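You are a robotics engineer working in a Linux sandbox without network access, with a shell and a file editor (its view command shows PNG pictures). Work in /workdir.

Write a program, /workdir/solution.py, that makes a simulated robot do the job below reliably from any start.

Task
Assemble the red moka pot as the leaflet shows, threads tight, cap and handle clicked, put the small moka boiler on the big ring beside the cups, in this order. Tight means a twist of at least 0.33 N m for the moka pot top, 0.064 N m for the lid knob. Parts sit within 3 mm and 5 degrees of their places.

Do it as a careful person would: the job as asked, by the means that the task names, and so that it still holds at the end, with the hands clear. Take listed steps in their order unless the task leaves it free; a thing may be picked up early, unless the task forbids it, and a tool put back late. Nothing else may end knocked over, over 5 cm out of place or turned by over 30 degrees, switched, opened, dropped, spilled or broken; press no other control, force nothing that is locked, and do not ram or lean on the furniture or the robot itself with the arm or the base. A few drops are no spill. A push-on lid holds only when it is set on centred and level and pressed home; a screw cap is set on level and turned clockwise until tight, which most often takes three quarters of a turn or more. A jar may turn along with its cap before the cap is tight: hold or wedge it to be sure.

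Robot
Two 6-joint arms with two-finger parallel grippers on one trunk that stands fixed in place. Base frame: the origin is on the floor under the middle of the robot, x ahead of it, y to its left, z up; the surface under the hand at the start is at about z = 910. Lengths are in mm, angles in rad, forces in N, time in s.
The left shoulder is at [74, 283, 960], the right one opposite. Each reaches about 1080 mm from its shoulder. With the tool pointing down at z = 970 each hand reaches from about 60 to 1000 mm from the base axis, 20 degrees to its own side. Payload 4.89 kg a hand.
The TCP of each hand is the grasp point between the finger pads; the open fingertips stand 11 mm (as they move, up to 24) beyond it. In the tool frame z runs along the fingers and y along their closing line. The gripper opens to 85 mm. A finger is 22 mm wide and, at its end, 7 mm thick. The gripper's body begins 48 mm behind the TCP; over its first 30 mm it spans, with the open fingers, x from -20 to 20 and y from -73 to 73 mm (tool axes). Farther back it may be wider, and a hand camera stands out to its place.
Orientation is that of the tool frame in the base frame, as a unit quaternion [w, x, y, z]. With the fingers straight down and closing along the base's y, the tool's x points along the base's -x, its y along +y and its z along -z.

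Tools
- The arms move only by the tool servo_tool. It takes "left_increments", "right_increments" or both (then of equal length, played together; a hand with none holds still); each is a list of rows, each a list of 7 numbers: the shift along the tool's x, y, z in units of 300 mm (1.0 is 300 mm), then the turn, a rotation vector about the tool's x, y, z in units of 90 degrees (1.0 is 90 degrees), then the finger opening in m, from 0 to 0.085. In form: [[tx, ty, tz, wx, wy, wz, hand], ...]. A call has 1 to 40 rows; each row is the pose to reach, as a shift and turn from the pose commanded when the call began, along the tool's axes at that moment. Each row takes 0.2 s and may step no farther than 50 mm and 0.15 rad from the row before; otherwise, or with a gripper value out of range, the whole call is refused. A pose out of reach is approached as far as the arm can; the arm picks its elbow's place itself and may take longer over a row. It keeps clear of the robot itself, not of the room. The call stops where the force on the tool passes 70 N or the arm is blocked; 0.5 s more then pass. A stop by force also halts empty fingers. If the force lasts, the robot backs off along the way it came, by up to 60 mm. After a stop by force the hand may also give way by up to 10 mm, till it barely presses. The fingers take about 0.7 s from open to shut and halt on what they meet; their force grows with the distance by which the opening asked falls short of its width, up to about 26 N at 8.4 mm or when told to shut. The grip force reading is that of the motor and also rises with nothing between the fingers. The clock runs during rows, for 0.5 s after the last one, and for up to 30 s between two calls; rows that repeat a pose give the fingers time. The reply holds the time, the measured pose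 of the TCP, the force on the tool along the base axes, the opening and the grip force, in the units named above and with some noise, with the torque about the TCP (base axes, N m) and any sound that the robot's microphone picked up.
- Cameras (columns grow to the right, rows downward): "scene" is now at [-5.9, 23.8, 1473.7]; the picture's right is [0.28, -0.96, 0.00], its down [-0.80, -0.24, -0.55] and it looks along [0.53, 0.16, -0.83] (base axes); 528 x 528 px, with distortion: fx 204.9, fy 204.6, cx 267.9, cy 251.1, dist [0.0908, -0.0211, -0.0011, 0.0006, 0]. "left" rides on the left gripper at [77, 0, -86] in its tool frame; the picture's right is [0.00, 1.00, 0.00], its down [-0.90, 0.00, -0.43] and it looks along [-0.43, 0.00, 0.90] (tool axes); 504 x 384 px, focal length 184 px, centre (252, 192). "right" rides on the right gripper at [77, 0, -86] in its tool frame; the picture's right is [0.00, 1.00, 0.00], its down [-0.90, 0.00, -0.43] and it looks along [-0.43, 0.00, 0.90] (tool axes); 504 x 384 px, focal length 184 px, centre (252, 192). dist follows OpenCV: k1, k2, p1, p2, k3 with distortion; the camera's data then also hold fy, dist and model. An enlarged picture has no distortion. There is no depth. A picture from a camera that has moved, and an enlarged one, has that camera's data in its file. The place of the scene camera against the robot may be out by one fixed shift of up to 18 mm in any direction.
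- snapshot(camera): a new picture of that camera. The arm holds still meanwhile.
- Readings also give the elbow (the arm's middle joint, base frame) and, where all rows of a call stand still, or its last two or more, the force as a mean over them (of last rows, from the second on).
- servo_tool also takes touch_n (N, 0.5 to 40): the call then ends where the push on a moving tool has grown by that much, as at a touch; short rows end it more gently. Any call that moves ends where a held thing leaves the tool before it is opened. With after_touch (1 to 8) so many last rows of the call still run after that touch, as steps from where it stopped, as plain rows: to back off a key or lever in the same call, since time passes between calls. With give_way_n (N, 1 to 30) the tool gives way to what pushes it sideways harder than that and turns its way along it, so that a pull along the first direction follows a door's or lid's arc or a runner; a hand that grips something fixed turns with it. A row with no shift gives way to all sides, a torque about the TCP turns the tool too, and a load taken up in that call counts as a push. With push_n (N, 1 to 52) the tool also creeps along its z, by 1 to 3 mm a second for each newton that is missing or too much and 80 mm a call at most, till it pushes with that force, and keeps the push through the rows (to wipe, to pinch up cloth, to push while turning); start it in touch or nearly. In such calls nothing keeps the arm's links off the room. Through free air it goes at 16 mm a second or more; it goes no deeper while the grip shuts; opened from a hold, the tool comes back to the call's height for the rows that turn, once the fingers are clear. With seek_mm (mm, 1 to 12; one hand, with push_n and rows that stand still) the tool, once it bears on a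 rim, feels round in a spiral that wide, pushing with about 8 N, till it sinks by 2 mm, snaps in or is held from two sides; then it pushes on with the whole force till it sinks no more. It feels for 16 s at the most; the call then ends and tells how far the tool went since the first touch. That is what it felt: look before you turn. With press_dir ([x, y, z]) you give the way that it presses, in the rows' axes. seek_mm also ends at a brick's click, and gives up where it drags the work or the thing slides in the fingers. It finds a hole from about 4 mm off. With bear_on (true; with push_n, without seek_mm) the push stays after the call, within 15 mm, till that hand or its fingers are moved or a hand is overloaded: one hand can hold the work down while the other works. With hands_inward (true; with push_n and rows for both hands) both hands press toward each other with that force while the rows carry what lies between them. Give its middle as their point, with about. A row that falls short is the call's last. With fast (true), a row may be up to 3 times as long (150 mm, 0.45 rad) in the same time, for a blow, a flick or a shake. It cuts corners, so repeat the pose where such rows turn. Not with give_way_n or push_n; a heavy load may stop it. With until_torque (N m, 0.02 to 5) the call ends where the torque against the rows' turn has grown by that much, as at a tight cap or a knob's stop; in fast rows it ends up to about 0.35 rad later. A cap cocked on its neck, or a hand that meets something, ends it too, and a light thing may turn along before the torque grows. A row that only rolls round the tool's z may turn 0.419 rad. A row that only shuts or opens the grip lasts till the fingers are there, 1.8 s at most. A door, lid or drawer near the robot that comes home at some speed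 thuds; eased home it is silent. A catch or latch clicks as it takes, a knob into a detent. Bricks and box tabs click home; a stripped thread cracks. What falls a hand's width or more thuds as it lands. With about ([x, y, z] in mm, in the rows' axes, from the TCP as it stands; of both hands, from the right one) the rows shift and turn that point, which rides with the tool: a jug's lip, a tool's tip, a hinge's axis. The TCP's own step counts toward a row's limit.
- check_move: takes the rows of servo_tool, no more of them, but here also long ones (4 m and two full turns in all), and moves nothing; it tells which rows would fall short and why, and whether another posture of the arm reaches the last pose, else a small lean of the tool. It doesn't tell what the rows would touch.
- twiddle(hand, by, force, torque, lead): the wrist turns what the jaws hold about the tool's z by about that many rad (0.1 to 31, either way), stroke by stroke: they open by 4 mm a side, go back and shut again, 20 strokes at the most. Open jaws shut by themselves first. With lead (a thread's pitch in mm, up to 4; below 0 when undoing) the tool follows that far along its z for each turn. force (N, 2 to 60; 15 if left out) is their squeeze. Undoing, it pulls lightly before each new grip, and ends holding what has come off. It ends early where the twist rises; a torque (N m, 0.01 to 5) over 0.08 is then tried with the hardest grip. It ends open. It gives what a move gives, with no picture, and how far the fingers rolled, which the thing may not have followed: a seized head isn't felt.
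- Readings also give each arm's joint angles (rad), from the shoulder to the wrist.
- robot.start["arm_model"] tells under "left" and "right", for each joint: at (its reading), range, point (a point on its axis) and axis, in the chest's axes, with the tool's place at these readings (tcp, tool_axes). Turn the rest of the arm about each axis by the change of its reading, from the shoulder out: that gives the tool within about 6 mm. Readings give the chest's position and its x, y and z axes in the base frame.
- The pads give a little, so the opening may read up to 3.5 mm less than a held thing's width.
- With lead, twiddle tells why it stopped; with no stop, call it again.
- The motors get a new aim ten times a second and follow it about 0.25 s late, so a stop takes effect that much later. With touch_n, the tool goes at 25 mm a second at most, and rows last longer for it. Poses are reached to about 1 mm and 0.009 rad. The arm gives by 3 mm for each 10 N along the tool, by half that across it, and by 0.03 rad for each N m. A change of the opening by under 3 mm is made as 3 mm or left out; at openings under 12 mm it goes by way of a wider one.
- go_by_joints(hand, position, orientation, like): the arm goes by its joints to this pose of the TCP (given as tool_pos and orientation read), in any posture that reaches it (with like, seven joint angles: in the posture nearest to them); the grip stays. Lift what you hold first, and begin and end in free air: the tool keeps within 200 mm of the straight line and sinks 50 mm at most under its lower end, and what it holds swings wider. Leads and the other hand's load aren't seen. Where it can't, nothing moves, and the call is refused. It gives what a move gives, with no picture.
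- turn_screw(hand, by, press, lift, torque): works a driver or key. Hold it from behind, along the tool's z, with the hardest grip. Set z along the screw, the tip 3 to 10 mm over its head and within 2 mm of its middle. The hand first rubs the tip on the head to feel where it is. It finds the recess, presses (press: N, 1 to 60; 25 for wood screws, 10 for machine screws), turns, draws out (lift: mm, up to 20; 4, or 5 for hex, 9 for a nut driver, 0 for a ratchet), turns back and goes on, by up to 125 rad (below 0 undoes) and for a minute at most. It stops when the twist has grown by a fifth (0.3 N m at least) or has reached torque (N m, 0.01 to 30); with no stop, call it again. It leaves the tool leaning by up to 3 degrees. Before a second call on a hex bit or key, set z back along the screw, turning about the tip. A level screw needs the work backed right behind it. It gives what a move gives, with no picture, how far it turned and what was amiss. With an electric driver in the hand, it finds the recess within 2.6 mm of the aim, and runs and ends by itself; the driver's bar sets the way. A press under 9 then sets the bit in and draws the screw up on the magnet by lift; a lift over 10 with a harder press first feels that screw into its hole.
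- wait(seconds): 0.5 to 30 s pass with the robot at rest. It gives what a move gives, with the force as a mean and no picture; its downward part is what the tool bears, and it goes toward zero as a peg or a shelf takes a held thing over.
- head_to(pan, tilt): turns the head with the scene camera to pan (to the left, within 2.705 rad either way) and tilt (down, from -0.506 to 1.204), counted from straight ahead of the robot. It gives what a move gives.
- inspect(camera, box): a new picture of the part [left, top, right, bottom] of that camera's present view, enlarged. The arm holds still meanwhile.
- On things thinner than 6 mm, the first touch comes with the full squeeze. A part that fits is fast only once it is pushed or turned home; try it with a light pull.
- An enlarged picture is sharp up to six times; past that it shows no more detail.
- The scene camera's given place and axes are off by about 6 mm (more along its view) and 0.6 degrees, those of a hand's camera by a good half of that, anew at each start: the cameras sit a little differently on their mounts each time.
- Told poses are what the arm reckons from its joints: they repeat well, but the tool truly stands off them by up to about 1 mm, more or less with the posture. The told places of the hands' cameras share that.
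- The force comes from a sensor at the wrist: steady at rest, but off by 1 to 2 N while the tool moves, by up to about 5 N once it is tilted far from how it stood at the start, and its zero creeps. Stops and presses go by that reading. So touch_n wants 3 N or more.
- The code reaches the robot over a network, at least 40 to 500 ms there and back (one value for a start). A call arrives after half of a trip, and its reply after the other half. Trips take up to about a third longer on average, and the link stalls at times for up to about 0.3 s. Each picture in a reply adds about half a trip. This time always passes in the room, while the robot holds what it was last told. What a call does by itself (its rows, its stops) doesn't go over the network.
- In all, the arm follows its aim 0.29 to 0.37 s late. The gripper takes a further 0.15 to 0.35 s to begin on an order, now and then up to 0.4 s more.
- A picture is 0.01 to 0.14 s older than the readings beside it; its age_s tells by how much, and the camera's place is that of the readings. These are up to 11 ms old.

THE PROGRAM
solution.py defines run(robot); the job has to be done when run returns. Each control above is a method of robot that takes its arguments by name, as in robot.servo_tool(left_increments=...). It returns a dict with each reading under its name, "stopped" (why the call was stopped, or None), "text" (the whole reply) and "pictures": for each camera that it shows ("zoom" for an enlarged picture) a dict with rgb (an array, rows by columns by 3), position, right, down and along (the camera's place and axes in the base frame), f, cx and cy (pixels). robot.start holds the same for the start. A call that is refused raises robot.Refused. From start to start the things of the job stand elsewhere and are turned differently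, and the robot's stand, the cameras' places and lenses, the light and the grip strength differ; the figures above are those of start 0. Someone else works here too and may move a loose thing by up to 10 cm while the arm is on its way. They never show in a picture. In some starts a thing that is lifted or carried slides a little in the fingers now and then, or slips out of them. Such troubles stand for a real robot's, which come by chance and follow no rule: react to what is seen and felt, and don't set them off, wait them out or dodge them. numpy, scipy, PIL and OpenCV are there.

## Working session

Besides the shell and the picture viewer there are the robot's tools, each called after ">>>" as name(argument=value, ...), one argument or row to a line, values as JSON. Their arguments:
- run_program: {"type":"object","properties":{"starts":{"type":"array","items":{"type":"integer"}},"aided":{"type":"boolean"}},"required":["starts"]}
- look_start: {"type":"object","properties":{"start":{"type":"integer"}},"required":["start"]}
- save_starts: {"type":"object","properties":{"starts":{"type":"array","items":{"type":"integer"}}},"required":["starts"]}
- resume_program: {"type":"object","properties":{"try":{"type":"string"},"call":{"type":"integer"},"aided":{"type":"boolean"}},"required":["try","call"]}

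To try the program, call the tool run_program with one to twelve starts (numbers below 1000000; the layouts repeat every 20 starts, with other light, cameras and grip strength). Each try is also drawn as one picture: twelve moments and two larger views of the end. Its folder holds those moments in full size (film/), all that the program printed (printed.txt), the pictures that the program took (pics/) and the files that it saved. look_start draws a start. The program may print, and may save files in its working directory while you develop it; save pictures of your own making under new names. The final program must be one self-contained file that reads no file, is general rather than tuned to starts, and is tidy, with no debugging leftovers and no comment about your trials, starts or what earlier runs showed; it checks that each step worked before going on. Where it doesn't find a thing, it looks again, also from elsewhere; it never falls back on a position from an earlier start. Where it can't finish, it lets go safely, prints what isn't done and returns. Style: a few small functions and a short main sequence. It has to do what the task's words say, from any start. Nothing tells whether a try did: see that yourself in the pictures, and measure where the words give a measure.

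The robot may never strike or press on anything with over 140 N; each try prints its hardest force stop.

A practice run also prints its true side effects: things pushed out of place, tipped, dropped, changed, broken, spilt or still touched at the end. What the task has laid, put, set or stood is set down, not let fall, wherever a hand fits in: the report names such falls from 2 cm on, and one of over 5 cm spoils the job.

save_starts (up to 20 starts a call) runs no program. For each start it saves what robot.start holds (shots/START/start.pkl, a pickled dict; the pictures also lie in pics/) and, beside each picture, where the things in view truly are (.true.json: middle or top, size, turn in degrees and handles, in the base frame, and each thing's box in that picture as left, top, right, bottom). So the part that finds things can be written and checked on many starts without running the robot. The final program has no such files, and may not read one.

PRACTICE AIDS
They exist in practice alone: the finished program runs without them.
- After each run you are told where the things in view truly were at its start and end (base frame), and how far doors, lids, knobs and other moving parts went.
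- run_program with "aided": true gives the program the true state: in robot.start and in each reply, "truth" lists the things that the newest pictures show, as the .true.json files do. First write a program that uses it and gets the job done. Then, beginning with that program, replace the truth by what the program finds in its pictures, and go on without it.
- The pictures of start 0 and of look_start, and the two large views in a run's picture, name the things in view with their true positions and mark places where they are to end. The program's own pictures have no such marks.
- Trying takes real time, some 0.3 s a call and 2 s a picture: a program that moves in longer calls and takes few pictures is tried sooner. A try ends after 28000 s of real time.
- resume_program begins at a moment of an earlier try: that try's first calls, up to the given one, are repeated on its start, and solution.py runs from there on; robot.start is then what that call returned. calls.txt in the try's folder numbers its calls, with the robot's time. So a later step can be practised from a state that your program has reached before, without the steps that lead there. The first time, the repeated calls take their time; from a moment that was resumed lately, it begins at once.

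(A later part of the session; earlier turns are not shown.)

```bash
cd /workdir && cat fin/a_geometry.py fin/d_parts.py fin/e_scene.py; cat rs.sh mk2.sh dev_x1.py dev_state.py dev_log.py
```

```text
"""Assembles the red moka pot and stands it on the big hob ring beside the cups.

Things are found by fitting their edges to pictures from the hand cameras. Lengths are in mm,
angles in rad, forces in N and torques in N m.
"""
import itertools
import math
import re
from dataclasses import dataclass
from functools import cached_property, lru_cache

import cv2
import numpy as np
from scipy.optimize import least_squares
from scipy.spatial import ConvexHull
from scipy.spatial.transform import Rotation

COUNTER = 910.0
BOARD = COUNTER + 8
X, Y, Z = np.eye(3)
DOWN = np.diag([-1.0, 1.0, -1.0])


class Trouble(Exception):
    """A step did not go as it should."""


# ---------------------------------------------------------------- geometry

def length(v):
    return float(np.linalg.norm(v))


def unit(v):
    return np.asarray(v, float) / max(length(v), 1e-12)


def turn(vector):
    return Rotation.from_rotvec(vector).as_matrix()


def turn_vector(R):
    return Rotation.from_matrix(R).as_rotvec()


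def swing(a, b):
    """The shortest turn that takes direction a to direction b."""
    normal = np.cross(a, b)
    return turn(unit(normal) * math.atan2(length(normal), np.dot(a, b)))


def pointing(direction=-Z, yaw=0.0):
    """Tool orientation with the fingers along direction; at yaw 0 the camera is on the robot's side."""
    return swing(-Z, direction) @ turn(Z * yaw) @ DOWN


def circle(count):
    """Unit vectors evenly round the z axis."""
    angles = (np.arange(count) + 0.5) * math.tau / count
    return np.c_[np.cos(angles), np.sin(angles), np.zeros(count)]


class Pose:
    """A place and an orientation; calling it maps points out of its frame."""

    def __init__(self, p=(0, 0, 0), R=np.eye(3)):
        self.p, self.R = np.array(p, float), R
        self.axis = R[:, 2]
        self.tilt = math.acos(min(1, max(-1, R[2, 2])))

    def __call__(self, points):
        return self.p + np.asarray(points, float) @ self.R.T

    def __matmul__(self, other):
        return Pose(self(other.p), self.R @ other.R)

    def __add__(self, shift):
        return Pose(self.p + shift, self.R)

    def inverse(self):
        return Pose(-self.R.T @ self.p, self.R.T)

    def upright(self):
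        return Pose(self.p, swing(self.axis, Z) @ self.R)

    def back(self, distance):
        return self + self.axis * -distance


SPINS = [Pose(R=turn(Z * angle)) for angle in np.arange(24) * math.tau / 24]


# ---------------------------------------------------------------- the parts

def around(height, aside=0.0, angles=np.arange(24) * math.tau / 24):
    """Holds from above on a round part: poses of the point between the fingertips."""
    return [Pose(R=turn(Z * angle)) @ Pose([0, aside, height], DOWN) for angle in angles]


def across(height, play=(0,)):
    """Holds from above that leave the pot's handle and spout free."""
    return around(height, angles=[side + angle for side in (0, math.pi) for angle in play])


@dataclass(eq=False)
class Thing:
    name: str
    shape: Shape
    colour: tuple = None    # a point on it, and the least and most of View.colours there
    holds: list = None
    width: float = 0        # between the fingers
    seat: Pose = Pose()     # in the finished pot, from the boiler's foot
    host: "Thing" = None    # the part that takes it
    entered: float = 0      # its foot sinks below this height only if it goes in
    lean: float = 0.35      # most lean of the hand with which it can still be put in
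    squeeze: float = 10
    loose: float = 0        # how much higher it sits before it is screwed or pressed home
    rests: tuple = (0, math.pi / 2, math.pi)    # tilts at which it can lie, the usual one first
    pitches: tuple = ()     # turns about its y axis at which it can lie too
    keyed: bool = False     # whether its turn about its own axis shows
    lift: float = 15        # height at which it is looked at in the hand
    clarity: float = 1      # share of the usual score that is asked of its fits

    def tilts(self, leaning=False):
        """Turn vectors at which it can lie, the usual one first; after a fall it may also lean on something."""
        angles = np.arange(min(self.rests), min(max(self.rests) + 0.5, 3.2), math.pi / 8) if leaning else self.rests
        return [*(X * angle for angle in angles), *(Y * angle for angle in self.pitches)]


STEEL = (-2, -0.08, -0.2), (0.6, 0.1, 0.1)
TOP_BODY = Turned((29, 0, 0), (31.5, 0, 0.5), (31.5, 22, 0), (30.5, 23, 1), (33.5, 81, 1), (31.6, 81, 1),
                  (28.5, 23, 0), (10, 23, 0), (5.9, 63.5, 1), (5.1, 65.3, 2), (0, 65.3, 0), (0, 19, 0), (29, 19, 0))
TOP_POST = box(31, 46.4, 53.5, 59.3, 6.4), box(38, 43, 59.3, 72.5, 2.5, weight=2)

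BOILER = Thing(
    "boiler",
    Shape(Turned((0, 0, 0), (34.7, 1.5, 0.5), (35, 26, 0), (33.8, 36, 0), (31.1, 46, 0.7), (28, 46, 0),
                 (28, 56, 0), (27, 58, 1), (25.4, 57.8, 1), (25, 44, 0), (32, 26, 0), (32, 3, 0), (0, 3, 0))),
    ((0, 0, 45), (-2, -0.08, -0.15), (-0.1, 0.1, 0.12)), around(48), 56)
FUNNEL = Thing(
    "funnel",
    Shape(Turned((0, 0, 0), (4, 0, 1), (4, 20, 0), (24.7, 30, 1), (24.7, 50.5, 0), (27, 50.5, 0), (27.2, 51.7, 1),
                 (22.7, 51.7, 1), (22.4, 34, 0), (19.5, 30.5, 0.3), (2.9, 22, 2), (0, 20, 0))),
    ((0, 0, 42), *STEEL), around(48.5), 54, Pose(Z * 8), BOILER, 22, lean=0.9,
    rests=(0, 0.97, 1.47, math.pi))
SIEVE = Thing(
    "sieve",
    Shape(Turned((0, 0, 0), (21.1, 0, 0.5), (21.2, 17.2, 1), (19.3, 16.8, 1), (19.3, 2, 0.5), (0, 2, 0))),
    ((0, 0, 10), *STEEL), around(12), 43, Pose(Z * 40), FUNNEL, 55)
PAD = Thing(
    "coffee pad",
    Shape(Turned((0, 0, 0), (16.2, 0, 0), (18.4, 2, 1), (18.4, 11, 1), (16.2, 13, 0.5), (0, 13, 0))),
    ((0, 0, 9), (-1.1, 0.2, 0.05), (-0.1, 0.4, 0.25)), around(8), 37, Pose(Z * 43), SIEVE, 56,
    squeeze=2, rests=(0, math.pi / 2))
GASKET = Thing(
    "gasket",
    Shape(Turned((18.8, 0, 0.5), (21.5, 0, 0), (21.5, 2, 0), (27, 2, 0.7), (27.2, 5.8, 1), (18.9, 5.8, 1),
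                 (17.8, 2.2, 0.7))),
    ((22.5, 0, 5), (0, -0.08, -0.15), (0.8, 0.08, 0.04)), around(2.5, aside=20.6), 12.5, Pose(Z * 57.5),
    FUNNEL, 62, lean=0.2, rests=(0, math.pi))
FILTER = Thing(
    "filter disc",
    Shape(Turned((0, 0, 0), (17.5, 0, 0.5), (17.5, 3, 0), (26.5, 3, 0.3), (26.5, 4.6, 1), (0, 4.6, 0))),
    ((0, 0, 4), *STEEL), around(1.6), 53, Pose(Z * 60.5), GASKET, 66, lean=0.2, rests=(0, math.pi))
TOP = Thing(
    "top", Shape(TOP_BODY, *TOP_POST),
    ((0, 0, 55), (-3, 0.2, -0.2), (0.5, 2, 0.3)), across(59, np.arange(-4, 5) * 0.22), 66.8, Pose(Z * 47), BOILER,
    56.5, squeeze=16, loose=5, keyed=True)
CAP = Thing(
    "cap",
    Shape(Turned((6.5, 0, 1), (9.8, 0.2, 1), (9.8, 14, 1), (7.8, 16, 1), (0, 16, 0), (0, 11, 0), (6.5, 11, 0))),
    ((0, 0, 9), (-1.5, -0.1, 0.25), (0.8, 0.25, 1.2)), around(9), 20, Pose(Z * 102), TOP, 109, lean=0.2,
    loose=2)
HANDLE = Thing(
    "handle",
    Shape(box(-5.9, 9.1, 0, 15.5, 8, crease=0.3, weight=2),
          box(-3.1, 3.1, 15.5, 15.6, 3.1, crease=0), box(-3.1, 3.1, -0.1, 0, 3.1, crease=0),
          Block([(10, 15), (10, 4), (14, 1.7), (25, 1.7), (25, 13.5)], 7.8, 0, 1.2),
          Block([(15, 13.9), (15, -42), (26.6, -43.5), (27.2, -41), (28.8, 9), (26, 13.3)], 7.8, 0, 1.2)),
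    ((21, 0, -10), (-1.42, -0.08, -0.3), (-0.2, 0.08, 0.02)),
    [*(Pose([21.3, 5.5 * side, -18], np.c_[-Z, -side * X, side * Y]) for side in (1, -1)),
     *(hold + 21.5 * X for hold in across(-12))],
    13.5, Pose([40.5, 0, 106.3]), TOP, 113, lean=0.2, loose=1.7, rests=(-math.pi / 2, math.pi / 2),
    pitches=(math.pi / 2, -1.11), keyed=True)
LID = Thing(
    "lid",
    Shape(Turned((0, 0, 0), (29.5, 0, 0.5), (29.5, 6.5, 0), (34, 6.5, 0.7), (34, 9, 1), (20, 13, 0),
                 (2.5, 14.5, 0), (2.5, 24, 2), (0, 24, 0))),
    ((10, 0, 13), *STEEL), around(3), 68, Pose(Z * 121.5), TOP, 125.5, lean=0.55, rests=(0, 2.7))
KNOB = Thing(
    "knob",
    Shape(Turned((0, 0, 0), (8.8, 0.3, 1), (9, 11, 0), (12, 13, 1), (12, 19.2, 1), (10, 21.1, 1), (0, 21, 0))),
    ((0, 0, 14), (-3, -0.08, -0.3), (-0.1, 0.08, 0.02)), around(12), 24, Pose(Z * 136), LID, 142.5, lean=0.55,
    loose=3, rests=(0, 1.38, math.pi))
PARTS = BOILER, FUNNEL, SIEVE, PAD, GASKET, FILTER, TOP, CAP, HANDLE, LID, KNOB
COVER = Thing(
    "lid with its knob", Shape(*LID.shape.solids, *KNOB.shape.placed(LID.seat.inverse() @ KNOB.seat)),
    ((0, 0, 28), *KNOB.colour[1:]), around(26.5), KNOB.width, LID.seat, TOP, LID.entered, lean=0.55, rests=(0,))

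SOCKET_HOLDS = [Pose([6.5, 0, 3], turn(Z * angle) @ DOWN) for angle in (math.pi, 0)]
SOCKET_WIDTH = 16
PRESS_POINTS = {CAP: (0, 0, 16), HANDLE: (6.5, 0, 15.5)}

CUP = Shape(Turned((0, 0, 0), (17, 0, 0), (27, 12, 0), (30, 28, 0), (30.5, 55, 0.5), (29, 56.5, 1), (26.8, 55.3, 1),
                   (26, 28, 0), (20, 10, 0), (0, 6, 0)))
CUPS = [Thing("cup", CUP, rests=(0,)) for _ in range(2)]
RING = Shape(Turned((110.3, 0, 1), (114.2, 0, 1)))
LEAFLET = Thing("leaflet", Shape(*[(box(19 * k - 10, 200 - 3 * k, 0, 33.2 * (k + 1), 220), Pose(-220 * Y))
                                   for k in range(8)]))


def assembly(parts):
    """The pot made of these parts. Once finished it is told mainly by its top and handle, as the lid may shift."""
    shape = Shape(*((Faint(solid) if COVER in parts and part not in (TOP, HANDLE) else solid, at)
                    for part in parts for solid, at in part.shape.placed(part.seat)))
    if TOP in parts:
        colour = None if {LID, COVER} & {*parts} else ((0, 0, 90), *TOP.colour[1:])
        return Thing("pot", shape, colour, across(100), TOP.width, squeeze=TOP.squeeze, rests=(0,), keyed=True, lift=7,
                     clarity=0.7 if HANDLE in parts else 1)
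    return Thing("pot", shape, None, BOILER.holds, BOILER.width, rests=(0,))


def among(part, parts):
    """The part's shape, with the other parts at their seats hiding its edges."""
    return Shape(*part.shape.solids, hiders=[solid for other in parts if other is not part
                                             for solid in other.shape.placed(part.seat.inverse() @ other.seat)])


# ---------------------------------------------------------------- the counter

class Scene:
    """Top view of the counter: its boards, the things found on it and clutter that was not recognised."""
    ORIGIN, STEP, SIZE = np.array([150, -900]), 3, (300, 560)
    CLUTTER_TOP = COUNTER + 60

    def __init__(self):
        self.floor = np.full(self.SIZE, COUNTER, np.float32)
        self.clutter = np.zeros(self.SIZE, np.float32)
        self.back = np.zeros(self.SIZE, bool)
        self.things, self.last_seen = {}, {}
        self.snapped = False    # whether a snap was heard since the last part was put in

    def lose(self, thing):
        """Notes that the thing is not where it is booked."""
        self.last_seen[thing] = self.things.pop(thing)(thing.shape.middle)

    def things_at(self, point):
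        return [thing for thing, pose in self.things.items() if length((pose(thing.shape.middle) - point)[:2]) < 35]

    def map_surfaces(self, views):
        """Boards show by their colour; the counter is bare where the views agree on its pattern."""
        bare = np.max([agreement(views, plane_grid(self.ORIGIN, 2 * np.array(self.SIZE), level, self.STEP / 2))
                       for level in (COUNTER, BOARD)], 0)
        self.clutter = np.clip((0.65 - bare[::2, ::2]) / 0.4, 0, 1).astype(np.float32)
        grid, wood = plane_grid(self.ORIGIN, self.SIZE, BOARD, self.STEP), 0
        for view in views:
            colours = view.colours(grid)
            wooden = ((colours > (-0.8, 0.06, 0.04)) & (colours < (0.6, 0.21, 0.25))).all(-1)
            wood = wood + view.sees(grid) * (wooden - 0.5)
        mask = cv2.morphologyEx((wood > 0).astype(np.uint8), cv2.MORPH_OPEN, np.ones((7, 7)))
        for contour in cv2.findContours(mask, cv2.RETR_EXTERNAL, cv2.CHAIN_APPROX_SIMPLE)[0]:
            if cv2.contourArea(contour) * self.STEP ** 2 > 120 ** 2:
                cv2.fillConvexPoly(self.floor, cv2.convexHull(contour), BOARD)

    def fence_off(self, ring):
        """Marks the back of the counter, behind the ring, where tall things stand."""
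        offsets = plane_grid(self.ORIGIN, self.SIZE, ring[2], self.STEP) - ring
        self.back = (offsets[..., 0] > 60) & (np.linalg.norm(offsets, axis=-1) > 160)

    def cells(self, points):
        return np.clip(np.round((points[..., :2] - self.ORIGIN) / self.STEP), 0, np.array(self.SIZE) - 1).astype(int)

    def lookup(self, image, points):
        cells = self.cells(points)
        return image[cells[..., 0], cells[..., 1]]

    def heights(self, without=(), margin=3):
        """Height of everything known, each thing widened by margin."""
        image = self.floor.copy()
        for thing, pose in self.things.items():
            for solid, at in thing.shape.placed(pose) if thing not in without else ():
                corners, layer = at(solid.corners), np.zeros_like(image)
                hull = cv2.convexHull(self.cells(corners)[:, ::-1].astype(np.int32))
                image = np.maximum(image, cv2.fillConvexPoly(layer, hull, float(corners[:, 2].max())))
        width = 2 * round(margin / self.STEP) + 1
        return cv2.dilate(image, cv2.getStructuringElement(cv2.MORPH_ELLIPSE, (width, width)))

    def ceiling(self, laden=False):
        """The height above which a hand may move fast; loads are carried low."""
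        unknown = np.where(self.back, COUNTER + 200, COUNTER + 25 if laden else self.CLUTTER_TOP)
        return np.maximum(self.heights(margin=18), unknown) + 18

    def vacant(self, thing, pose):
        """Whether the thing could lie there, on the counter and not inside another."""
        middle, lowest = pose(thing.shape.middle), pose(thing.shape.corners)[:, 2].min()
        return COUNTER - 6 < lowest < BOARD + 13 and not self.lookup(self.back, middle) and all(
            length((at(other.shape.middle) - middle)[:2]) > min(thing.shape.size, other.shape.size, 70) * 0.6
            for other, at in self.things.items() if other is not thing)

    def overlap(self, heights, points):
        return float((self.lookup(heights, points) - points[:, 2]).max())

    def cluttered(self, points):
        return self.lookup(self.clutter, np.asarray(points))

    def crowding(self, points):
        """How far, from 0 to 1, the points reach into clutter."""
        return float((self.cluttered(points) * (self.CLUTTER_TOP - points[:, 2]) / 60).max(initial=0))

    def free_spot(self, near):
        """The place next to near that has the most level, bare room round it."""
        heights = self.heights()
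        taken = (self.clutter > 0.5) | (heights > self.floor + 9) | (cv2.erode(heights, np.ones((3, 3))) < heights - 4)
        room = cv2.distanceTransform((~taken).astype(np.uint8), cv2.DIST_L2, 5) * self.STEP
        grid = plane_grid(self.ORIGIN, self.SIZE, 0, self.STEP) + self.floor[..., None] * Z
        merit = np.minimum(room, 70) - 0.12 * np.linalg.norm(grid - near, axis=-1)
< truncated lines 317-333 >
...v+HuKJHaHSTxmsnC8wxHcRsGeWOVqdXOPx3YFwQY5GZwrq6JskQh8qhPAS/9BhGC1UEdz1H5rsTpV7CGE1XLGZdrp+TDo3++W1ALMtHClxCwPgI8IFOZ6SNzTC/DF9SceNluphVCzCwylFCeLGEbf2lrlX+9CJimH+BDYWUNJ4ZxUGfBk1sDs4iLwqWOeqJ9h82Be4YGMUBPzj8ZJaCR17ZOQA4X+VnluuUchF4s8WHXgoOr8cvcGpzKRIWoBnqasPzDud37LmbbqCT9qdb9f8WHzP1haYy88jqWCd2Dd4A441uVsbURVdgdM9ON3rTh3gKWaQiXvedKMJQMVBEEOnrwqrD5ED1L9ueqsYjHviY7oOPYUS44iXJI6FhELpqzW6s3+R5Q15zJmi0uhBIo9wiBA1yenVRnBmOeUl0tK/uiLLlicAvK4NYsYs6fPdUWAiLmBTRKak1hpHiZoDUPNOCtccfPMSxkt+sKD1aC/IHvC2H5F1R6uGrDuTRCvPwK5hhTc+eXErn9MThpKEJ6ajLDC9IdGJ8d5WnbdSO/4vSrH8n1lihSegcgdPl9a9hl1snpGnbGVPrnenWiPXXIEwuvX6tllK/ErHTYFhGZjIwNNQjJ9KjjQlB7c0VbX8hg+3/D943l54k2TB4EFeY/UWaMIrNuWOzKTNmbODlzukqiyxcbMVBaTdnMfWuy70/UIvA2rO4ZJUFg8TPE5RZufwTh5fNNtMlq/Ub5UOO4ffgSCMYY/96z8Yd5/r2rQ53sbYLXX8NknPu7Nxy+j9gByyOTqYcASKVwPt6hGJmXI3Am1DSTTzURGNe5tnLugqHNV5AIvL7mDtGZLsdwx/G63PxUB9RhuFxe20BgDYiyYcbGx41NeIesJF0eMnoUI20m+Z0fNdwyxHPTr/VtT3ePGJsVfrL8KrU05BaqplJQzsAtBOEWzF7W1jWYbavv1JDciiTHI3MU7FNzcMOz5dyNsEMwEnlf7p9xkCCa5l6olSNLHZ3bwFAAf6riFlgqD1shwsv3VsEb+QXgOYZLlpWwWl55cMdLjj3gMufbqAxEKOEZj662U0A+Irnk1ENz8hKT0pPt+dAsXps2BAFbpuZcXJnkDQHJzfN5GS25cuHP16wt/CnW2gMRFhJu7PMXwLAWVxJEO5VvbcvdO6+OHQ8eoGEbW4qmG+ktBF4/+BsrCa9XBKTpSMdL5TBmWP4YzhEnTBMWRsjoTpjjqnDbbHAxb392OyhrqIE2vt5Q7buqGvuXadN9WdwcB7peHHp/4PtMwZSRNHoqEUCKJRQUE8nnoYlCnfWmzILnMokambjkrIjm34O0ojTl0VL/mQDjYEEYfS7KwD/MfHsiYactKJte+rd8MvPrGmTeK1WLMEfQ92GJzDC8YLSbPvTrTQGHNpgZtCJmsZoAz1okphBHtqAL/kw1bNimSoLimWuhLwaPkkNtKrMNSYwM0yhmkrpQW0HCRQQKkzo/B1VnMcAABZQh3BCgY9nvKeNQ7EsTKixRO5KTs2FYli34WRNHKEvqEQzM+R8TmEkQWBGiCnCVu1/uLDQ/xVaoO6YiuWP3STNhlaSMYhtTkKs0CouQzDRhjZ5QjabieazUExiVD3fRF5snWrGoogFkDYu/bPNNAYs/MHO4MHJB98i5fVyQrVtCm7V2bBTiCKTDPUIPe4DfCxyUBOcq6kpIW0UaUOt87nxWZVaDd0/UTZ65r9bRPP/CPfrQM5MHSJu2wPlZQXe/tveABcDOFAT5M1JlBrPIF9rlbnwqiJzFgAutS7TkWHlM80/VkMt2ZZXGycNBd85xjvy8UJR6mwMvx/fUvWUFupmkxLyXE8ysl2H+VuhySUdWp9PVK9KKrx8Z8/+2jAB6JtRzdaVCUHgODHsAF6aUOnmaTZYlugZ1c+2/cRwQWmS1zobw2/HzVgTQ58m8q2FJlEg3Uq5m3v2iQ99SZLgqsTKMwEjdFY/Avf3YscGr4qcIOQ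C0D4JAPHU+nmxAaxJCRw8kPYz4wXl99ubZwzkuHug6wHFxvO5l8A/ratBIfj2xqqNldF+mYW+ktK58P7XdmQ9aY05voGavW4WVnKeV7zmJ0uklP3OlhkDo3i4NRvmkoXCTk6txQVcb8hLvwd/yiWTQ3wOnl+HpASTwoH+IbSxAInIbgx/FvsjnD08oo4Tvje+x36676+VhI0k/5RFErpruTp+lIiaaaPq9zfHGGgA5BTsD3VJXO7vuwe37cJxbBDt+ViJaYppD7GbjxJTgSjGuPwWClfT398kY6CNd8WVN4Brjb7puA1fsCHkZabCE1Eclltw24mLKS2sXa//O8bLpPrf3yBjoMD7ky8JX06ew/y3LhauHnMN8w/mPQZ8+CeiJiwsxR93x4vgAvD4CuxWnTSFTi2HccMmW2UhjzJX+md5Bf+P0Pv88VmyrLArmXCcSxtGjoHH0ocEfaHp3Ibr4P1nVm/9BuyNXQRnTY4HTWlr/Ffs2RFEiylTI1lgmONFmSLwL/43tssYkLFhH+U2mLD/+doMnOV3h8x4FIrLsxf+1hGXfxF4VB8VnGDIjprvAx0EpX1cppFjJBRC1UZDBXz8k8jCijX/6aK9/x84hlCKCsZgvHUO1i98zoAFNdX9Pvzl+L5tu+99vLExLiSn92TpSuIMZzca3T/VcZjjBcWENeqwcWCZqXSeU9zkGP4a3LRamIyjPD7trx2O42Rv2gw6/773nagjH2qDiCXcZmMTSViRdtKHHmYCPB0MjpjpAWP0QX8xKiRUNhO+Efw31yEuwTvHblOeEs8gByYtsKmoERHdTQ+Hf7nbcj4XSoq4avAY/hK0rrwK/bVkt66izo/w+hFCevO1JdTHAaNQiM6PN9cM2VIABU+44USWG1BSi8z+X/DAY/gZfI/zgd7iLgVB68RNBP/S5+35p2mcBlvr66iXpaCP8aB+Ndmp4fSFQ2BVErBiAFFhIShUB7XgM5Xrj+H34ceXx+ce4b7sUleCLO+VahIGzq7h+MLKr5KkDB6RndiHMwT3mmtBnNzXaRA90INyYXMQ/xS5pdvOD0JiNlSOLwK/6mHDZzYDY/jTeHe5KhJXUxVYw8kNVpfbr8vK55C2PA8bqvkc+JgvJVRMduJg6WH4QwiOrt9/xMMFjZlTtlQv0gmsPAYZfYYgB+Uclw04BQxmg/hXK1P9/+A1ADxuSIbiYHZm5BbGcckXfgbepgix6GzHu4Q/HLzUv2epO+wPeEBgTKjChs/kolDu0Ac66ZJUwWoE87eHLYrEejuvesFZ2X5nsNfqguqR2P/SthgDPVzsIMTeF5goo+28DXPBZWeni0XdpaJjuF0920486+6HP2NXpRsAsEdVBw5+2MmOioQ+HBpRzd4pBunYK3UU4iWmU1AxJ/bwe7gNUIak7MVf0QpjYBTbGvEf2x0WopeEJlb0Qd/u3wEOZ53D7mptaD/04njXQ6ITv9bvvr9NThzLtqGN0oY/hKuIDdvQgkYuZ7cLYg6RrsV9r4QIfVNH7dHHMAJc7MJ9arAWF1zgsnJHHZ7W7O5R7IdH2QGZu3GayQco/g64E5fe1hoYhBVgClB8sNPpTv9APQJ9GS1M3oB8awWQi3IGPtS7AjL8KV5BPnoMvweDH4DDLZi/n6K1pecv8O8YOkmZHHZhuZ1jDZk1t849bmcbvjT0A/Zpu/G7tlFP4keCNFgQ7zpFQHe5DLw7BLchC85myhqNpx7DiNFy6vJWjCwykOwb5Om2vBfhiCcVHgukI5NJtu2NSKjefI3wXYsP1HQHoaKsB5RojA5KBILnvCAjqnuZIovdrYCb7+rgMrdKp0bryccwEmQ65EAVLy8fPFITnbiH8oCBdPVZKJTIcuJ551ZeZflmYut8XuA5YCBzkU7W2Us7VosyPlhEtVyOkl8QAE7GqPPiAmrmJOLEpnQ4hsZt1B59DMPFAAB0RwTjlprLib6UQWy3E+DI/iDijXd31xyncAgksWDEDY81HdEIfJpUYHuSuDor0NcCSkm9+hPBOui47Fut1CEgTdlyJ/BjJXQnnFRd6mP4dTjfAda2uw521zW8jlrk10Jx4Foz+E1XwX4H/Y3vg6xgvergVaIjIfe00Zrq2pX0CqLgwAyZj99j5is44XV/AqhXg0wOMs4uOE56ccM1KzB/2EOXxyWBJaTZi35Fe4yBJh6tSCXkJD95drQUkh/qEijNGy0JepClTBZSrm+fu/AIANJELKBYlLbYbURHgvxkqNnBmGXqiBTxqJjDzTyOB5FAXgm05XzMTUjRWQzZAocqwItUC/BYS0npYevhjBeUDoD8mGx8c+Yt0NFSsx0L5P39qIrdCDzBRkABh3POrYGMtk355C4iDJ41LxESUpDS3QcAN8tbXz7+8X23hdRKaNc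q/46TeB2pCx4knuDnZCIamLD6A8c2VyCy0S8GYyPOB5uKoFBWPcC3F8AeaL5aB+Zt4wN+BcRtoolqKTE7dPzSlhkDJa4FKi/Bipn9eVuBIivsK3ui9jXC0d9zDYwdjSx2AEBFSBPw8sGtlmBf2Ki3uSA4F56RXp7aAJeIRtmBX8tt8CknYvUXrtwBXngjjRdXsMDBpeJg9vFyWrH9bz/d3QGVlb9lN42JBz/i5sgaBxAlaLN65u1FuMkx/Dq8C+ZgsX8Kf+6NLQbqsnDDpPshUshLtW9wuLHWqs+H4z2roQ33sWp3p70FNsekxBqtC6tFNpj1bVOUv6Mkdk7wegQMnRkYRCzH5/8SAB725NoaGcxmlQ6rqcisg3/tydqkEEIRHiENNaLVTNtvcfIXhJscwy/DsmkoZqxD+l33TeIR0nccp7zWEUUOHFq3Ps9MYklrja9zDklX1TilYD9ttl0oC6eteRR5SbBMUU3VEoTj5JYCwOum5lyk4YKyugDcL/F0TijzNjb1To5zciCk/18gKooylyg9W9xfTIbUFDSGX4ZzZ8H/j2A0jxmdmA83er5eTK8hPmBg7ylo3ulfFktUZP7766GzOdZ2kZm+7pl9xIdfX4uTXlrxNjoDWK/RVeaHJZDAQeBSZgpyyS7lLuBGqteqrp1dl4f+e9wSE0ZgqhsIRzyDbYkgpzVpIZYx/Cp0mqr5HcRItZiJQLcNI8VoSqwHmkkZPZ6+gDKmc5Qs3uI2XYfDGvp354dEFe4gZXrC21pPSZF17AxcFO6Szmf7wuaT9zsMpXPPj1XvPoxNRBtqa7rYtbkbnu/etHMgn8OkPmZ/+U2Imz1JNv09cMNQ1mPLkZ6HsSjUKswShFTzboNlJPbT/rhInEvy3eaVRVtfniIOy7yO/xRDtSh6Ul+nC5VdannrD3+5jzP8bfFy97NS149oHvjx/T/grDVyGcApy0e/YcaAhNd2E1Biae8wi0dqydvHORFqKBRoPnkH7TxNqkmfwcoxdVZK3vgIFODb10/A/nAiAuVX/32CmT+AY1QrqEmEhAhQ2SWgEU10zYFkU/kZKBSLalzjgQsPi60JdHk6XjJ4Tgjl/l/QNGNAwBlNTGf4Yib/g20/gI8pDuYztUFhBUoyupRUeg7hlLtBSnqbyLatWT1I+PLs3lP42wmqTiMFXzdq/HaoKRnEv3wgBY4Xt1jXWu8oPxc/RNQqfSSYcWE12aPZJGOggTYwQoC/HgAeY0SEF8Vx7SVQDMKrV5fyHbUWOB5GOCVTXdZvEGE7Hkcvvfry7AlGwyYvSUyEcTOpE35AvT+EFXMvrbOCnEZ+Se5SROycc4oOOwmhUDxT2dlQKKP/aN3OGEYROyEabh84h37owGY4XfDDmavloPZiiZBtWiHJOtfvPuV2PJ4VbH0B3L4HvKlUoTokaCIW/JUV4ViZ6GqwJhe4dSYPceZb9Kt1erwoFGTP4RtzHv02dEFVRNBYQeXRMShREbjSfiYP3E5clwoX0W2HWcDMD1z9D+gjc0a/x4aCXwnIuQ88fg+8zuQa2XgBxeqH9tZYi+2BEGwZExYiB4DKQSBRDmew4/p/HS/lvdhXpCymzDt/QlRQeEBZIEvgFFNUdlkgW26ZTZm46ThTJsyXWfnj/dXK8lbA25gC51hYWJiAPwH9Z4rCnJ+nzyUsz5dnezQbzZn6teHrvvCDWec2F9cl5aPBn0f4XVOmnLJAmTx9I/gmXlOWBCYB/f3gdXLK8ifFBGKeJLosBXMZNuTnwVyVqyOtUWx5aAw6dCZPb8/E+IPw2KB/twufumszNbzSER7qf3pK4Aj+rrDfe3D7qd3nOJK7NZ1C/Q4lHBQfzb+ZiX4ZL+rVLKKCXlPU/oWdgfYc4IlApX58pSPCLuBV80ytJ/VJTNCLLVt0zpXdvH3juGNPxvHxG1u+vNIpOBR4Mo2rQWeX5d0v4zZv6XG/HqLGztfQU+xdYy79+hXuDqdSv0MFGYfPuyfloMOfh5hclRRCe9VkT0pNpX+HxV/O17wAXuncsHZY93n25W7W64ul+quX6ujcL0LdvXm3e+k2uQ+fMPt9z0WV3Wn114kUlhO4W72056Lrzov3Wv17rJ4DpQ8A3B3mM0VGxFAZueBdTh9cI5btnYjWSVUS3/SFHX2HS6xSN4j+XbryTVmw6serngduD0Vbp5T2WBt/U7hlG9Sj578re4CtVKeqI0WzALPfvJXH9auof48rK3pQ42lgT893mfSaGv8ecUFRy5f4u4zNn+AVFRZd5lYmLk551Unwvcqnb99sE9X1tmdcP88ZJ6fxB5k1DriEHWRB2xRdt/fqs+kJ6zUZd2auj862yiRZZiGnHirPgH1y5UsF8fP3z0YflNIb2hY1Gz1rCmfXoy52ak+OPet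t9Zq2e49T0A+V/nuKFrc5eEin/IDk62K67bV8of4HjOzYI+gU9l9+gn33JfEpBwdUJHsK3KHv2tj9OmES8PYpktBfnVDs94nROc/A87HjTiimjEZDPX2f1/DJ+Z4OnxGXhatce4+wXozP4mxm9FkBlnMxO210BM7OttjwIVln0j3RV0tL7XVoP7IrC096xcLZaFfv+4PST9jRerKeZVGe9BqK9Vp9pBY6Hb2XP/u59Y/lB5Nmb188YFlGt6EqRK1Ogw+6/9hSoF9FvYf3IPhXUqfhJPx9+/OpV8GGuuZeIr4ywU97WRu0vyfm3QRpzPful+pwQ8MNtRi9MB2aU2LK/GJl/we7+Q6u')))


import pickle, time, sys, traceback
np.set_printoptions(precision=2, suppress=True, linewidth=200)
NAMES={'boiler':'small moka boiler','pot':'small moka boiler','funnel':'moka pot funnel','sieve':'sieve insert','coffee pad':'coffee pad','gasket':'rubber gasket','filter disc':'filter disc','top':'moka pot top','cap':'splash cap','handle':'moka pot handle','lid':'moka pot lid','knob':'lid knob','lid with its knob':'moka pot lid'}
LOG=[]; TRUTH={}; WHEN={}; COUNT=[0,0,0]; TRACE=open('trace.txt','w'); T0=time.time()
def say(*a): print('  #',*a,file=TRACE,flush=True)
_print=print
def print(*a,**k):
    _print(*a,**k)
    if 'file' not in k: _print('## ',*a,file=TRACE,flush=True)
class Spy:
    def __init__(s,robot): s.r=robot; s.start=robot.start; s.Refused=robot.Refused; s.note(robot.start)
    def note(s,r):
        t=r.get('truth') or []
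        for x in (t['things'] if isinstance(t,dict) else t):
            o=TRUTH.get(x['name'])
            if o and 'leaflet' in x['name'] and (o['centre'],o['yaw'])!=(x['centre'],x['yaw']): print('MOVED',x['name'],x['centre'],x['yaw'],'calls',WHEN[x['name']],COUNT[1])
            TRUTH[x['name']]=x; WHEN[x['name']]=COUNT[1]
    def __getattr__(s,k):
        def call(**kw):
            fake=None
            if k=='servo_tool' and 'at' in FAKE:
                key,rows=next(iter(kw.items()))
                if np.abs(np.array(rows)[:,:3]@np.array(CUR[0].aim.R).T)[:,:2].max()>0.05:
                    n=min(len(rows)-1,36,int(FAKE.pop('at')*len(rows))); rows=[list(x) for x in rows[:n+3]]
                    for x in rows[n:]: x[6]=min(0.085,x[6]+0.026)
                    kw[key]=rows; fake=FAKE['now']=1
            r=getattr(s.r,k)(**kw); COUNT[1]+=1; s.note(r)
            if fake: r['stopped']='the held thing left the tool'
            if k=='inspect': r['pictures']['zoom']['n']=COUNT[0]; COUNT[0]+=1
            h=kw.get('camera') or ('left' if 'left_increments' in kw else 'right')
            e=' | '.join(x for x in r['text'].split('\n') if not x.startswith(('clock','left_','right_','chest','head pan')) and 'joints allow' not in x)
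            if k=='servo_tool': print(COUNT[1],r['clock'],h[0],len(kw[h+'_increments']),' '.join(f'{a}={b}' for a,b in kw.items() if 'incr' not in a),r[h+'_tool_pos'],'F',r[h+'_ft_force'],'T',r[h+'_ft_torque'],'g',r[h+'_opening'],r[h+'_grasp_force'],'J6',r[h+'_joint angles'][-1],e[:150],file=TRACE,flush=True)
            else: print(COUNT[1],k,h,COUNT[0]-1,file=TRACE,flush=True)
            return r
        return call
_init=View.__init__
def _vinit(self,picture,*a,**k): _init(self,picture,*a,**k); self.n=picture.get('n')
View.__init__=_vinit
def vdump(v): return dict(n=v.n,eye=v.eye,axes=v.axes,f=v.f,centre=v.centre,white=v.white,hand=v.hand and (v.hand[0].p,v.hand[0].R,v.hand[1]))
def record(kind,name,views,pose,score,**more):
    LOG.append(dict(kind=kind,name=name,views=[vdump(v) for v in views],p=pose.p,R=pose.R,score=score,call=COUNT[1],truth=TRUTH.get(NAMES.get(name,name)),**more))
    pickle.dump(LOG,open('log.pkl','wb'))
def tr(name):
    n=NAMES.get(name,name); t=TRUTH.get(n)
    return f"true {t['centre'][:2]} foot {t['centre'][2]-t['size'][2]/2} tilt {t['tilt']} yaw {t['yaw']}"+('' if WHEN[n]>=COUNT[1]-6 else ' (old)') if t else ''
_fit=fit
def fit(shape,views,pose,spread,axes=None,**k):
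    q,sc=_fit(shape,views,pose,spread,axes,**k)
    if k.get('starts')!=8:
        f=sys._getframe(1); c=f.f_code.co_name; L=f.f_locals
        if c in ('fit_thing','fit_in_hand'): c=f.f_back.f_code.co_name
        thing=L.get('thing') or L.get('part') or (Thing('ring',RING) if c=='measure_ring' else HANDLE)
        if c=='measure_seat': thing=thing.host
        A=np.eye(3) if axes is None else axes
        say(f'{c} {thing.name} {sc:.2f} at',q.p.round(1),'d',(A.T@(q.p-pose.p)).round(1),'rot',np.degrees(A.T@turn_vector(q.R@pose.R.T)).round(1),f'tilt {math.degrees(q.tilt):.1f} yaw {math.degrees(math.atan2(q.R[1,0],q.R[0,0])):.0f}',tr(thing.name))
        record(c,thing.name,views,q,sc,p0=pose.p,R0=pose.R,built=COUNT[2])
    return q,sc
_find=find
def find(scene,things,views):
    t=time.time(); _find(scene,things,views)
    record('survey','all',views,Pose(),0,T=dict(TRUTH),things=[x.name for x in things],found={k.name:(v.p,v.R) for k,v in scene.things.items()})
    for x in things:
        q=scene.things.get(x); say('find',x.name,q and (q.p.round(1),round(math.degrees(q.tilt))),tr(x.name))
    say('find took',round(time.time()-t))
_cand=candidates
def candidates(scene,thing,views,area,by_colour):
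    t=time.time(); c=_cand(scene,thing,views,area,by_colour)
    record('cand',thing.name,views,Pose(),0,area=area)
    say('candidates',thing.name,[(q.p.round(),round(math.degrees(q.tilt))) for q in c[:5]],tr(thing.name),'took',round(time.time()-t)); return c
_drop=Arm.dropped
def _dr(self):
    if self.load: print('slip',self.load[0].name,self.held().p.round(),'fake' if FAKE.pop('now',0) else 'REAL')
    return _drop(self)
Arm.dropped=_dr
FAKE={}; SLIPS={}; CUR=[]
_travel=Arm.travel
def _tv(self,goal,*a,**k):
    CUR[:]=[self]
    if self.load and self.load[0].name in SLIPS and length((goal.p-self.aim.p)[:2])>30:
        FAKE['at']=SLIPS.pop(self.load[0].name)
    try: _travel(self,goal,*a,**k)
    finally: FAKE.pop('at',0)
Arm.travel=_tv
def traced(cls,name):
    f=getattr(cls,name)
    def g(self,*a,**k):
        if cls is Job: COUNT[2]=len(self.built)
        say('>',name,*[getattr(x,'name',getattr(x,'side','')) for x in a],f'real {time.time()-T0:.0f} cpu {time.process_time():.0f}')
        return f(self,*a,**k)
    setattr(cls,name,g)
for _n in ('install','take','put_in','see_on_pot','see_on_counter','measure_seat','hand_over','click','screw','regrip','set_down','carry','look_for'): traced(Job,_n)
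_release=Arm.release
def _rel(self,o): say('release',self.load[0].name,'foot',self.held().p.round(1),'tilt',round(math.degrees(self.held().tilt),1)); _release(self,o)
Arm.release=_rel
class Abort(BaseException): pass
ATTEMPTS=8; OVER=[0]; STATE=None; HOOK=None
_over=Job.look_over
def _ov(self,*a,**k):
    OVER[0]+=1
    if OVER[0]>3: raise Abort('too many surveys')
    return _over(self,*a,**k)
Job.look_over=_ov
def key(t): return 'pot' if t.name=='pot' else ([*PARTS,*CUPS,LEAFLET,COVER].index(t))
_persist=Job.persist
def _ps(self,step,*a):
    global STATE
    tag=a[0].name.replace(' ','') if a else step.__name__
    if STATE:
        if tag!=STATE['tag']: return
        S=STATE; STATE=None; self.built=list(PARTS[:S['n']]) if tag!='g' else [*PARTS[:9],COVER]; self.pot=assembly(self.built) if S['n']>1 else BOILER
        self.scene.floor,self.scene.clutter=S['floor'].astype(np.float32),S['clutter'].astype(np.float32)/255; self.ring=Pose(*S['ring']); self.scene.fence_off(self.ring.p)
        for k,v in S['things'].items(): self.things[self.pot if k=='pot' else [*PARTS,*CUPS,LEAFLET,COVER][k]]=Pose(*v)
        for arm,(m,w,aim,asked) in zip(self.arms,S['arms']): arm.mount,arm.white,arm.aim,arm.asked=m,w,Pose(*aim),asked
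        COUNT[1]=S['call']
        if HOOK: HOOK(self)
    if self.ring: pickle.dump(dict(tag=tag,call=COUNT[1],n=len(self.built),floor=self.scene.floor.astype(np.int16),clutter=(self.scene.clutter*255).astype(np.uint8),ring=(self.ring.p,self.ring.R),
        things={key(k):(v.p,v.R) for k,v in self.things.items()},arms=[(x.mount,x.white,(x.aim.p,x.aim.R),x.asked) for x in self.arms]),open(f'state_{tag}.pkl','wb'))
    def loud(*a):
        try: return step(*a)
        except Trouble: raise
        except Exception: print('CRASH',traceback.format_exc()[-700:]); raise
    return _persist(self,loud,*a)
Job.persist=_ps
_run=run
def run(robot):
    try: _run(Spy(robot))
    except Abort as e: print('abort',e)
    except Exception: print(traceback.format_exc()[-900:])
    print('real',round(time.time()-T0),'cpu',round(time.process_time()))
```

```bash
cd /workdir && cat fin/g_search.py fin/b_shapes.py; cat dev_slip.py
```

```text
# ---------------------------------------------------------------- finding things

AREA = (260, 940), (-450, 640)
SURVEY = {  # place of the tool, its outward tilt and its yaw
    "left": [(400, 540, 1260, 0, 0), (500, 480, 1230, 0, 0), (650, 490, 1260, 0, 0), (580, 420, 1240, 0, 1.5),
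             (420, 460, 1260, 0, 1.5), (620, 300, 1150, -0.4, 0), (480, 300, 1150, 0.4, 0), (540, 250, 1100, 0, -2.2),
             (520, 150, 1230, 0, -1.5), (640, 130, 1230, 0, 0), (450, 130, 1230, 0, 0), (480, -130, 1230, 0, 0)],
    "right": [(420, -400, 1280, 0, 0), (560, -420, 1280, 0, 0), (470, -270, 1240, 0, 0), (520, -100, 1230, 0, 1.5),
              (540, 50, 1100, 0, 2.2), (480, 50, 1150, 0.4, 0), (580, 30, 1150, -0.4, 0), (520, -50, 1230, 0, -1.5),
              (680, -100, 1230, 0, 0), (765, -60, 1250, 0.3, 0), (780, -250, 1250, 0.3, 0), (700, -300, 1250, 0, 0)]}
NUDGES = np.r_[np.zeros((1, 3)), circle(6)[[0, 3, 1, 4, 2, 5]]]
FAINT, SEEN, SURE, CLEAR = 0.2, 0.28, 0.36, 0.45    # scores of a fit


def best(fits):
    return max(fits, key=lambda entry: entry[1], default=(None, 0))


def turned_to_post(shape, views, pose):
    """The pose, turned about its axis to where the views show the top's post, if that is clearly elsewhere."""
    post = Shape(*(solid for solid in shape.solids if isinstance(solid[0], Block)), hiders=shape.hiders)

    def match(degrees, blur):
        return evidence(post, views, pose @ Pose(R=turn(Z * math.radians(degrees))), blur, 0)

    rough = max(range(0, 360, 6), key=lambda degrees: match(degrees, 1.2) * (1 if degrees else 1.6))
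    fine = max(range(rough - 10, rough + 11), key=lambda degrees: match(degrees, 0.4))
    return pose @ Pose(R=turn(Z * math.radians(fine)))


def fit_thing(thing, views, pose, spread=3, tilt=0.15, shape=None, **options):
    """fit, for a thing that may be turned any way about its axis."""
    shape, spreads = shape or thing.shape, (spread, spread, 3, tilt, tilt)
    pose, score = fit(shape, views, pose, (*spreads, 0.1 * (thing is HANDLE)), **options)
    if thing.keyed and thing is not HANDLE and score > 0.15:
        turned = fit(shape, views, turned_to_post(shape, views, pose), (*spreads, 0.02), **options)
        if turned[1] > score - 0.02:
            return turned
    return pose, score


def sightings(thing, views, area, tilts, by_colour=True, count=8):
    """Poses at which the views may show the thing, with their scores."""
    levels = (COUNTER + 1, BOARD, BOARD + 8) if thing.shape.height < 8 else (COUNTER + 1, BOARD)
    for tilt in tilts:
        rests = [spin.R @ turn(tilt) for spin in (SPINS if math.sin(length(tilt)) > 0.1 else SPINS[:1])]
        poses = search(thing.shape, views, area, rests, levels, by_colour and thing.colour)
        for pose in itertools.islice(poses, count):
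            yield fit_thing(thing, nearest_views(views, pose(thing.shape.corners)), pose, blur=2, fine=0.5, starts=8)


def find_ring(views, cups):
    """The big hob ring that is nearest to the cups."""
    poses = itertools.islice(search(RING, views, ((560, 1050), (-800, 200)), [np.eye(3)], [COUNTER + 2]), 10)
    fits = [fit(RING, nearest_views(views, pose(RING.corners)), pose, (3, 3, 1, 0, 0, 0), blur=2, fine=0.5, starts=8)
            for pose in poses]
    rings = [(length(pose.p - cup.p), pose) for pose, score in fits if score > SURE for cup in cups]
    distance, ring = min(rings, key=lambda entry: entry[0], default=(math.inf, None))
    if distance > 400:
        raise Trouble("the big ring beside the cups is not to be seen")
    return ring


def find_leaflet(views):
    """The pose of the leaflet's near left corner, from the print on its sloping page."""
    slope = turn(Y * -math.pi / 3)
    page = plane_grid((20, -300), (55, 140), 0, 4) @ slope.T

    def columns(pose):
        facing = [view for view in views if view.eye[1] < -200 and (view.eye - pose.p) @ pose.R @ slope[:, 2] > 60]
        return agreement(facing, pose(page)).mean(0)

    pose = max((Pose((x, -400, COUNTER), turn(Z * yaw)) for x in range(250, 660, 8) for yaw in np.arange(-6, 5) * 0.05),
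               key=lambda pose: columns(pose).sum())
    match = columns(pose)
    peak = match.argmax()
    if match[peak] < 0.4:
        raise Trouble("the leaflet is not to be seen")
    return pose @ Pose(Y * page[0, peak + np.cumsum(match[peak:] - 0.4 * match[peak]).argmax()])


def fit_among(thing, views, pose, tilts, fits=()):
    """The fit that the views bear out best, of these and of the thing lying near pose at each of the tilts."""
    area = [(middle - 32, middle + 32) for middle in pose(thing.shape.middle)[:2]]
    starts = [best(sightings(thing, views, area, [tilt], by_colour=False, count=3))[0] for tilt in tilts]
    fits = [*fits, *(fit_thing(thing, views, start) for start in starts if start)]
    return max(fits, key=lambda entry: evidence(thing.shape, views, entry[0]), default=(pose, 0))


def fit_anyhow(thing, views, pose):
    """Where close views show the thing: at pose, or else near it."""
    first, score = fit_thing(thing, views, pose)
    if score > CLEAR:
        return first, score
    rival = fit_among(thing, views, pose, thing.tilts(), [fit_thing(thing, views, pose, 8, 0.25, blur=3, starts=64)])
    return rival if rival[1] > score + 0.03 and evidence(thing.shape, views, rival[0]) > evidence(
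        thing.shape, views, first) else (first, score)


def fit_in_hand(thing, view, pose, tool):
    """Where a view shows a held thing that may have slid in the fingers."""
    close = fit(thing.shape, [view], pose, (1, 0.5, 1, 0.02, 0.05, 0.02), tool.R, blur=1)
    far = fit(thing.shape, [view], pose, (5, 1, 5, 0.06, 0.25, 0.1), tool.R, starts=64)
    return far if far[1] > close[1] + 0.08 else close


def fit_offered(views, pose, tool):
    """Where the views show the handle, which may have swivelled between the fingers of the tool that holds it."""
    pivot = tool.back(6 - finger_reach(HANDLE.width))
    starts = [pivot @ Pose(R=turn(Y * angle)) @ pivot.inverse() @ pose for angle in np.arange(-4, 5) * 0.35]
    return best(fit(HANDLE.shape, views, start, (4, 1.5, 4, 0.03, 0.15, 0.03), tool.R) for start in starts)


def fit_on_pot(part, built, views, seat, askew):
    """Where the views show the part on the pot. Rims lower down, or of another colour, are not the part's."""
    shape, middle = among(part, built), seat(part.shape.middle)
    fits = [fit_thing(part, views, seat + Z * part.loose / 2, 2, 0.1, shape)]
    for tilt in 0.4 * NUDGES if askew else ():
        start = Pose(middle + 8 * Z, turn(tilt) @ seat.R) @ Pose(-part.shape.middle)
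        pose, score = fit_thing(part, views, start, 8, 0.2, shape, blur=3)
        fits.append((pose, score - 0.04))
    probe, low, high = part.colour
    slack = np.array([9, 9 if part is TOP else 0.08, 9])
    return best((pose, score) for pose, score in fits if pose(part.shape.middle)[2] > middle[2] - 2.2
                and coloured(views, pose([probe]), low - slack, high + slack)[0])


def find(scene, things, views):
    """Books the things that lie the usual way up; where several fit one place, the best fit takes it."""
    seen = {}
    for thing in things:
        scene.things.pop(thing, None)
        if thing.shape not in seen:
            seen[thing.shape] = [*sightings(thing, views, AREA, thing.tilts()[:1])]
    found = [(score, thing, pose) for thing in things for pose, score in seen[thing.shape]]
    for score, thing, pose in sorted(found, key=lambda entry: -entry[0]):
        if score > SEEN and thing not in scene.things and scene.vacant(thing, pose):
            scene.things[thing] = pose


def candidates(scene, thing, views, area, by_colour):
    """Separate free places at which a lost thing may lie, the likeliest first."""
    found = [(score - 0.08 * scene.cluttered(pose(thing.shape.middle)), pose) for pose, score
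             in sightings(thing, views, area, thing.tilts(), by_colour, 30) if scene.vacant(thing, pose)]
    poses = []
    for merit, pose in sorted(found, key=lambda entry: -entry[0]):
        if merit > 0.15 and all(length(pose(thing.shape.middle) - other(thing.shape.middle)) > 20 for other in poses):
            poses.append(pose)
    return poses


# ---------------------------------------------------------------- shapes

def segment(a, b, weight, step):
    """Points, tangents and weights along a straight edge."""
    size = length(b - a)
    count = max(1, round(size / step))
    points = a + (np.arange(count)[:, None] + 0.5) / count * (b - a)
    return points, np.tile((b - a) / size, (count, 1)), np.full(count, weight * size / count)


class Turned:
    """Solid of revolution; its section lists (radius, height, how well an edge shows there)."""

    def __init__(self, *section):
        self.section = np.array(section, float)
        self.corners = np.concatenate([r * circle(16) + z * Z for r, z, _ in section])
        radius, height = self.section[:, :2].max(0)
        mask = np.zeros((int(height * 4) + 4, int(radius * 4) + 4), np.uint8)
        cv2.fillPoly(mask, [np.round((self.section[:, :2] * 4 + [0, 1]) * 16).astype(np.int32)], 1, shift=4)
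        self.mask = cv2.erode(mask, np.ones((3, 3), np.uint8)).astype(bool)

    def inside(self, Q):
        rows, columns = self.mask.shape
        return self.mask[np.clip((Q[..., 2] * 4 + 1.5).astype(int), 0, rows - 1),
                         np.minimum((np.hypot(Q[..., 0], Q[..., 1]) * 4 + 0.5).astype(int), columns - 1)]

    def edges(self, eye, step):
        for r, z, weight in self.section[self.section[:, 2] > 0]:
            ring = circle(max(12, round(math.tau * r / step)))
            yield r * ring + z * Z, np.cross(Z, ring), np.full(len(ring), weight * math.tau * r / len(ring))
        for (r0, z0, _), (r1, z1, _) in zip(self.section, self.section[1:]):
            if z1 > z0 + 3:
                cosine = (r0 + (r1 - r0) / (z1 - z0) * (eye[2] - z0)) / max(length(eye[:2]), 1e-6)
                for side in (1, -1) if abs(cosine) < 0.95 else ():
                    angle = math.atan2(eye[1], eye[0]) + side * math.acos(cosine)
                    out = np.array([math.cos(angle), math.sin(angle), 0])
                    yield segment(r0 * out + z0 * Z, r1 * out + z1 * Z, 1, step)


class Block:
    """Convex prism: a profile in (x, z) drawn out to +-half along y; crease weighs its inner edges."""

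    def __init__(self, profile, half, crease=0.5, bevel=0.0, weight=1.0):
        outer = np.array(profile, float)
        inner = outer - bevel * np.sign(outer - outer.mean(0))
        hull = ConvexHull([(x, side * y, z) for points, y in ((outer, half - bevel), (inner, half))
                           for x, z in points for side in (-1, 1)])
        self.corners, self.planes = hull.points, hull.equations
        self.faces = np.unique(self.planes.round(4), axis=0)
        self.weights = (0, weight, weight * crease)
        self.lines = [(i, j, *hull.points[np.delete(hull.simplices[i], k)])
                      for i, others in enumerate(hull.neighbors) for k, j in enumerate(others)
                      if i < j and self.planes[i, :3] @ self.planes[j, :3] < 0.999]

    def inside(self, Q):
        return (Q @ self.faces[:, :3].T + self.faces[:, 3]).max(-1) < -0.15

    def edges(self, eye, step):
        front = (self.planes[:, :3] @ eye + self.planes[:, 3] > 0).astype(int)
        for i, j, a, b in self.lines:
            if self.weights[front[i] + front[j]]:
                yield segment(a, b, self.weights[front[i] + front[j]], step)


class Faint:
    """A solid whose edges count for less."""

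    def __init__(self, solid):
        self.solid, self.corners, self.inside = solid, solid.corners, solid.inside

    def edges(self, eye, step):
        return ((points, tangents, 0.4 * weights) for points, tangents, weights in self.solid.edges(eye, step))


def box(x0, x1, z0, z1, half, **look):
    return Block([(x0, z0), (x1, z0), (x1, z1), (x0, z1)], half, **look)


class Shape:
    """Solids, each with its pose in one frame; hiders cover edges but show none of their own."""

    def __init__(self, *solids, hiders=()):
        self.solids = [s if isinstance(s, tuple) else (s, Pose()) for s in solids]
        self.hiders = self.solids + list(hiders)
        self.corners = np.concatenate([at(solid.corners) for solid, at in self.solids])
        low, high = self.corners.min(0), self.corners.max(0)
        self.size, self.height = (high - low).max(), high[2]
        self.middle = np.r_[self.solids[0][1](self.solids[0][0].corners).mean(0)[:2], (low[2] + high[2]) / 2]
        self.extent = max(length(at(solid.corners).max(0) - low) for solid, at in self.hiders)

    def placed(self, pose):
        return [(solid, pose @ at) for solid, at in self.solids]

    @lru_cache(maxsize=3000)
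    def sketch(self, direction):
        """A coarse outline, as seen from about a hand camera's height in a direction."""
        return self.outline(330 * unit(direction), 24)

    def outline(self, eye, count=48):
        """Points, tangents and weights of the edges that an eye sees."""
        P, T, W = map(np.concatenate, zip(*(
            (at(points), tangents @ at.R.T, weights) for solid, at in self.solids
            for points, tangents, weights in solid.edges(at.inverse()(eye), 3 * self.size / count))))
        rays = (eye - P) / np.linalg.norm(eye - P, axis=1, keepdims=True)
        Q = P[:, None] + rays[:, None] * np.arange(1, min(self.extent, 110), 1.2)[:, None]
        seen = ~np.any([solid.inside(at.inverse()(Q)).any(1) for solid, at in self.hiders], 0)
        return P[seen], T[seen], W[seen]

_run2=run
def run(robot):
    r=np.random.default_rng(int(robot.start['pictures']['scene']['rgb'].sum())%100000)
    names=['funnel','sieve','coffee pad','gasket','filter disc','top','cap','handle','lid','knob']
    for n in r.choice(names,3,replace=False): SLIPS[str(n)]=round(float(r.uniform(0.05,0.9)),2)
    print('fake',SLIPS)
    _run2(robot)
```

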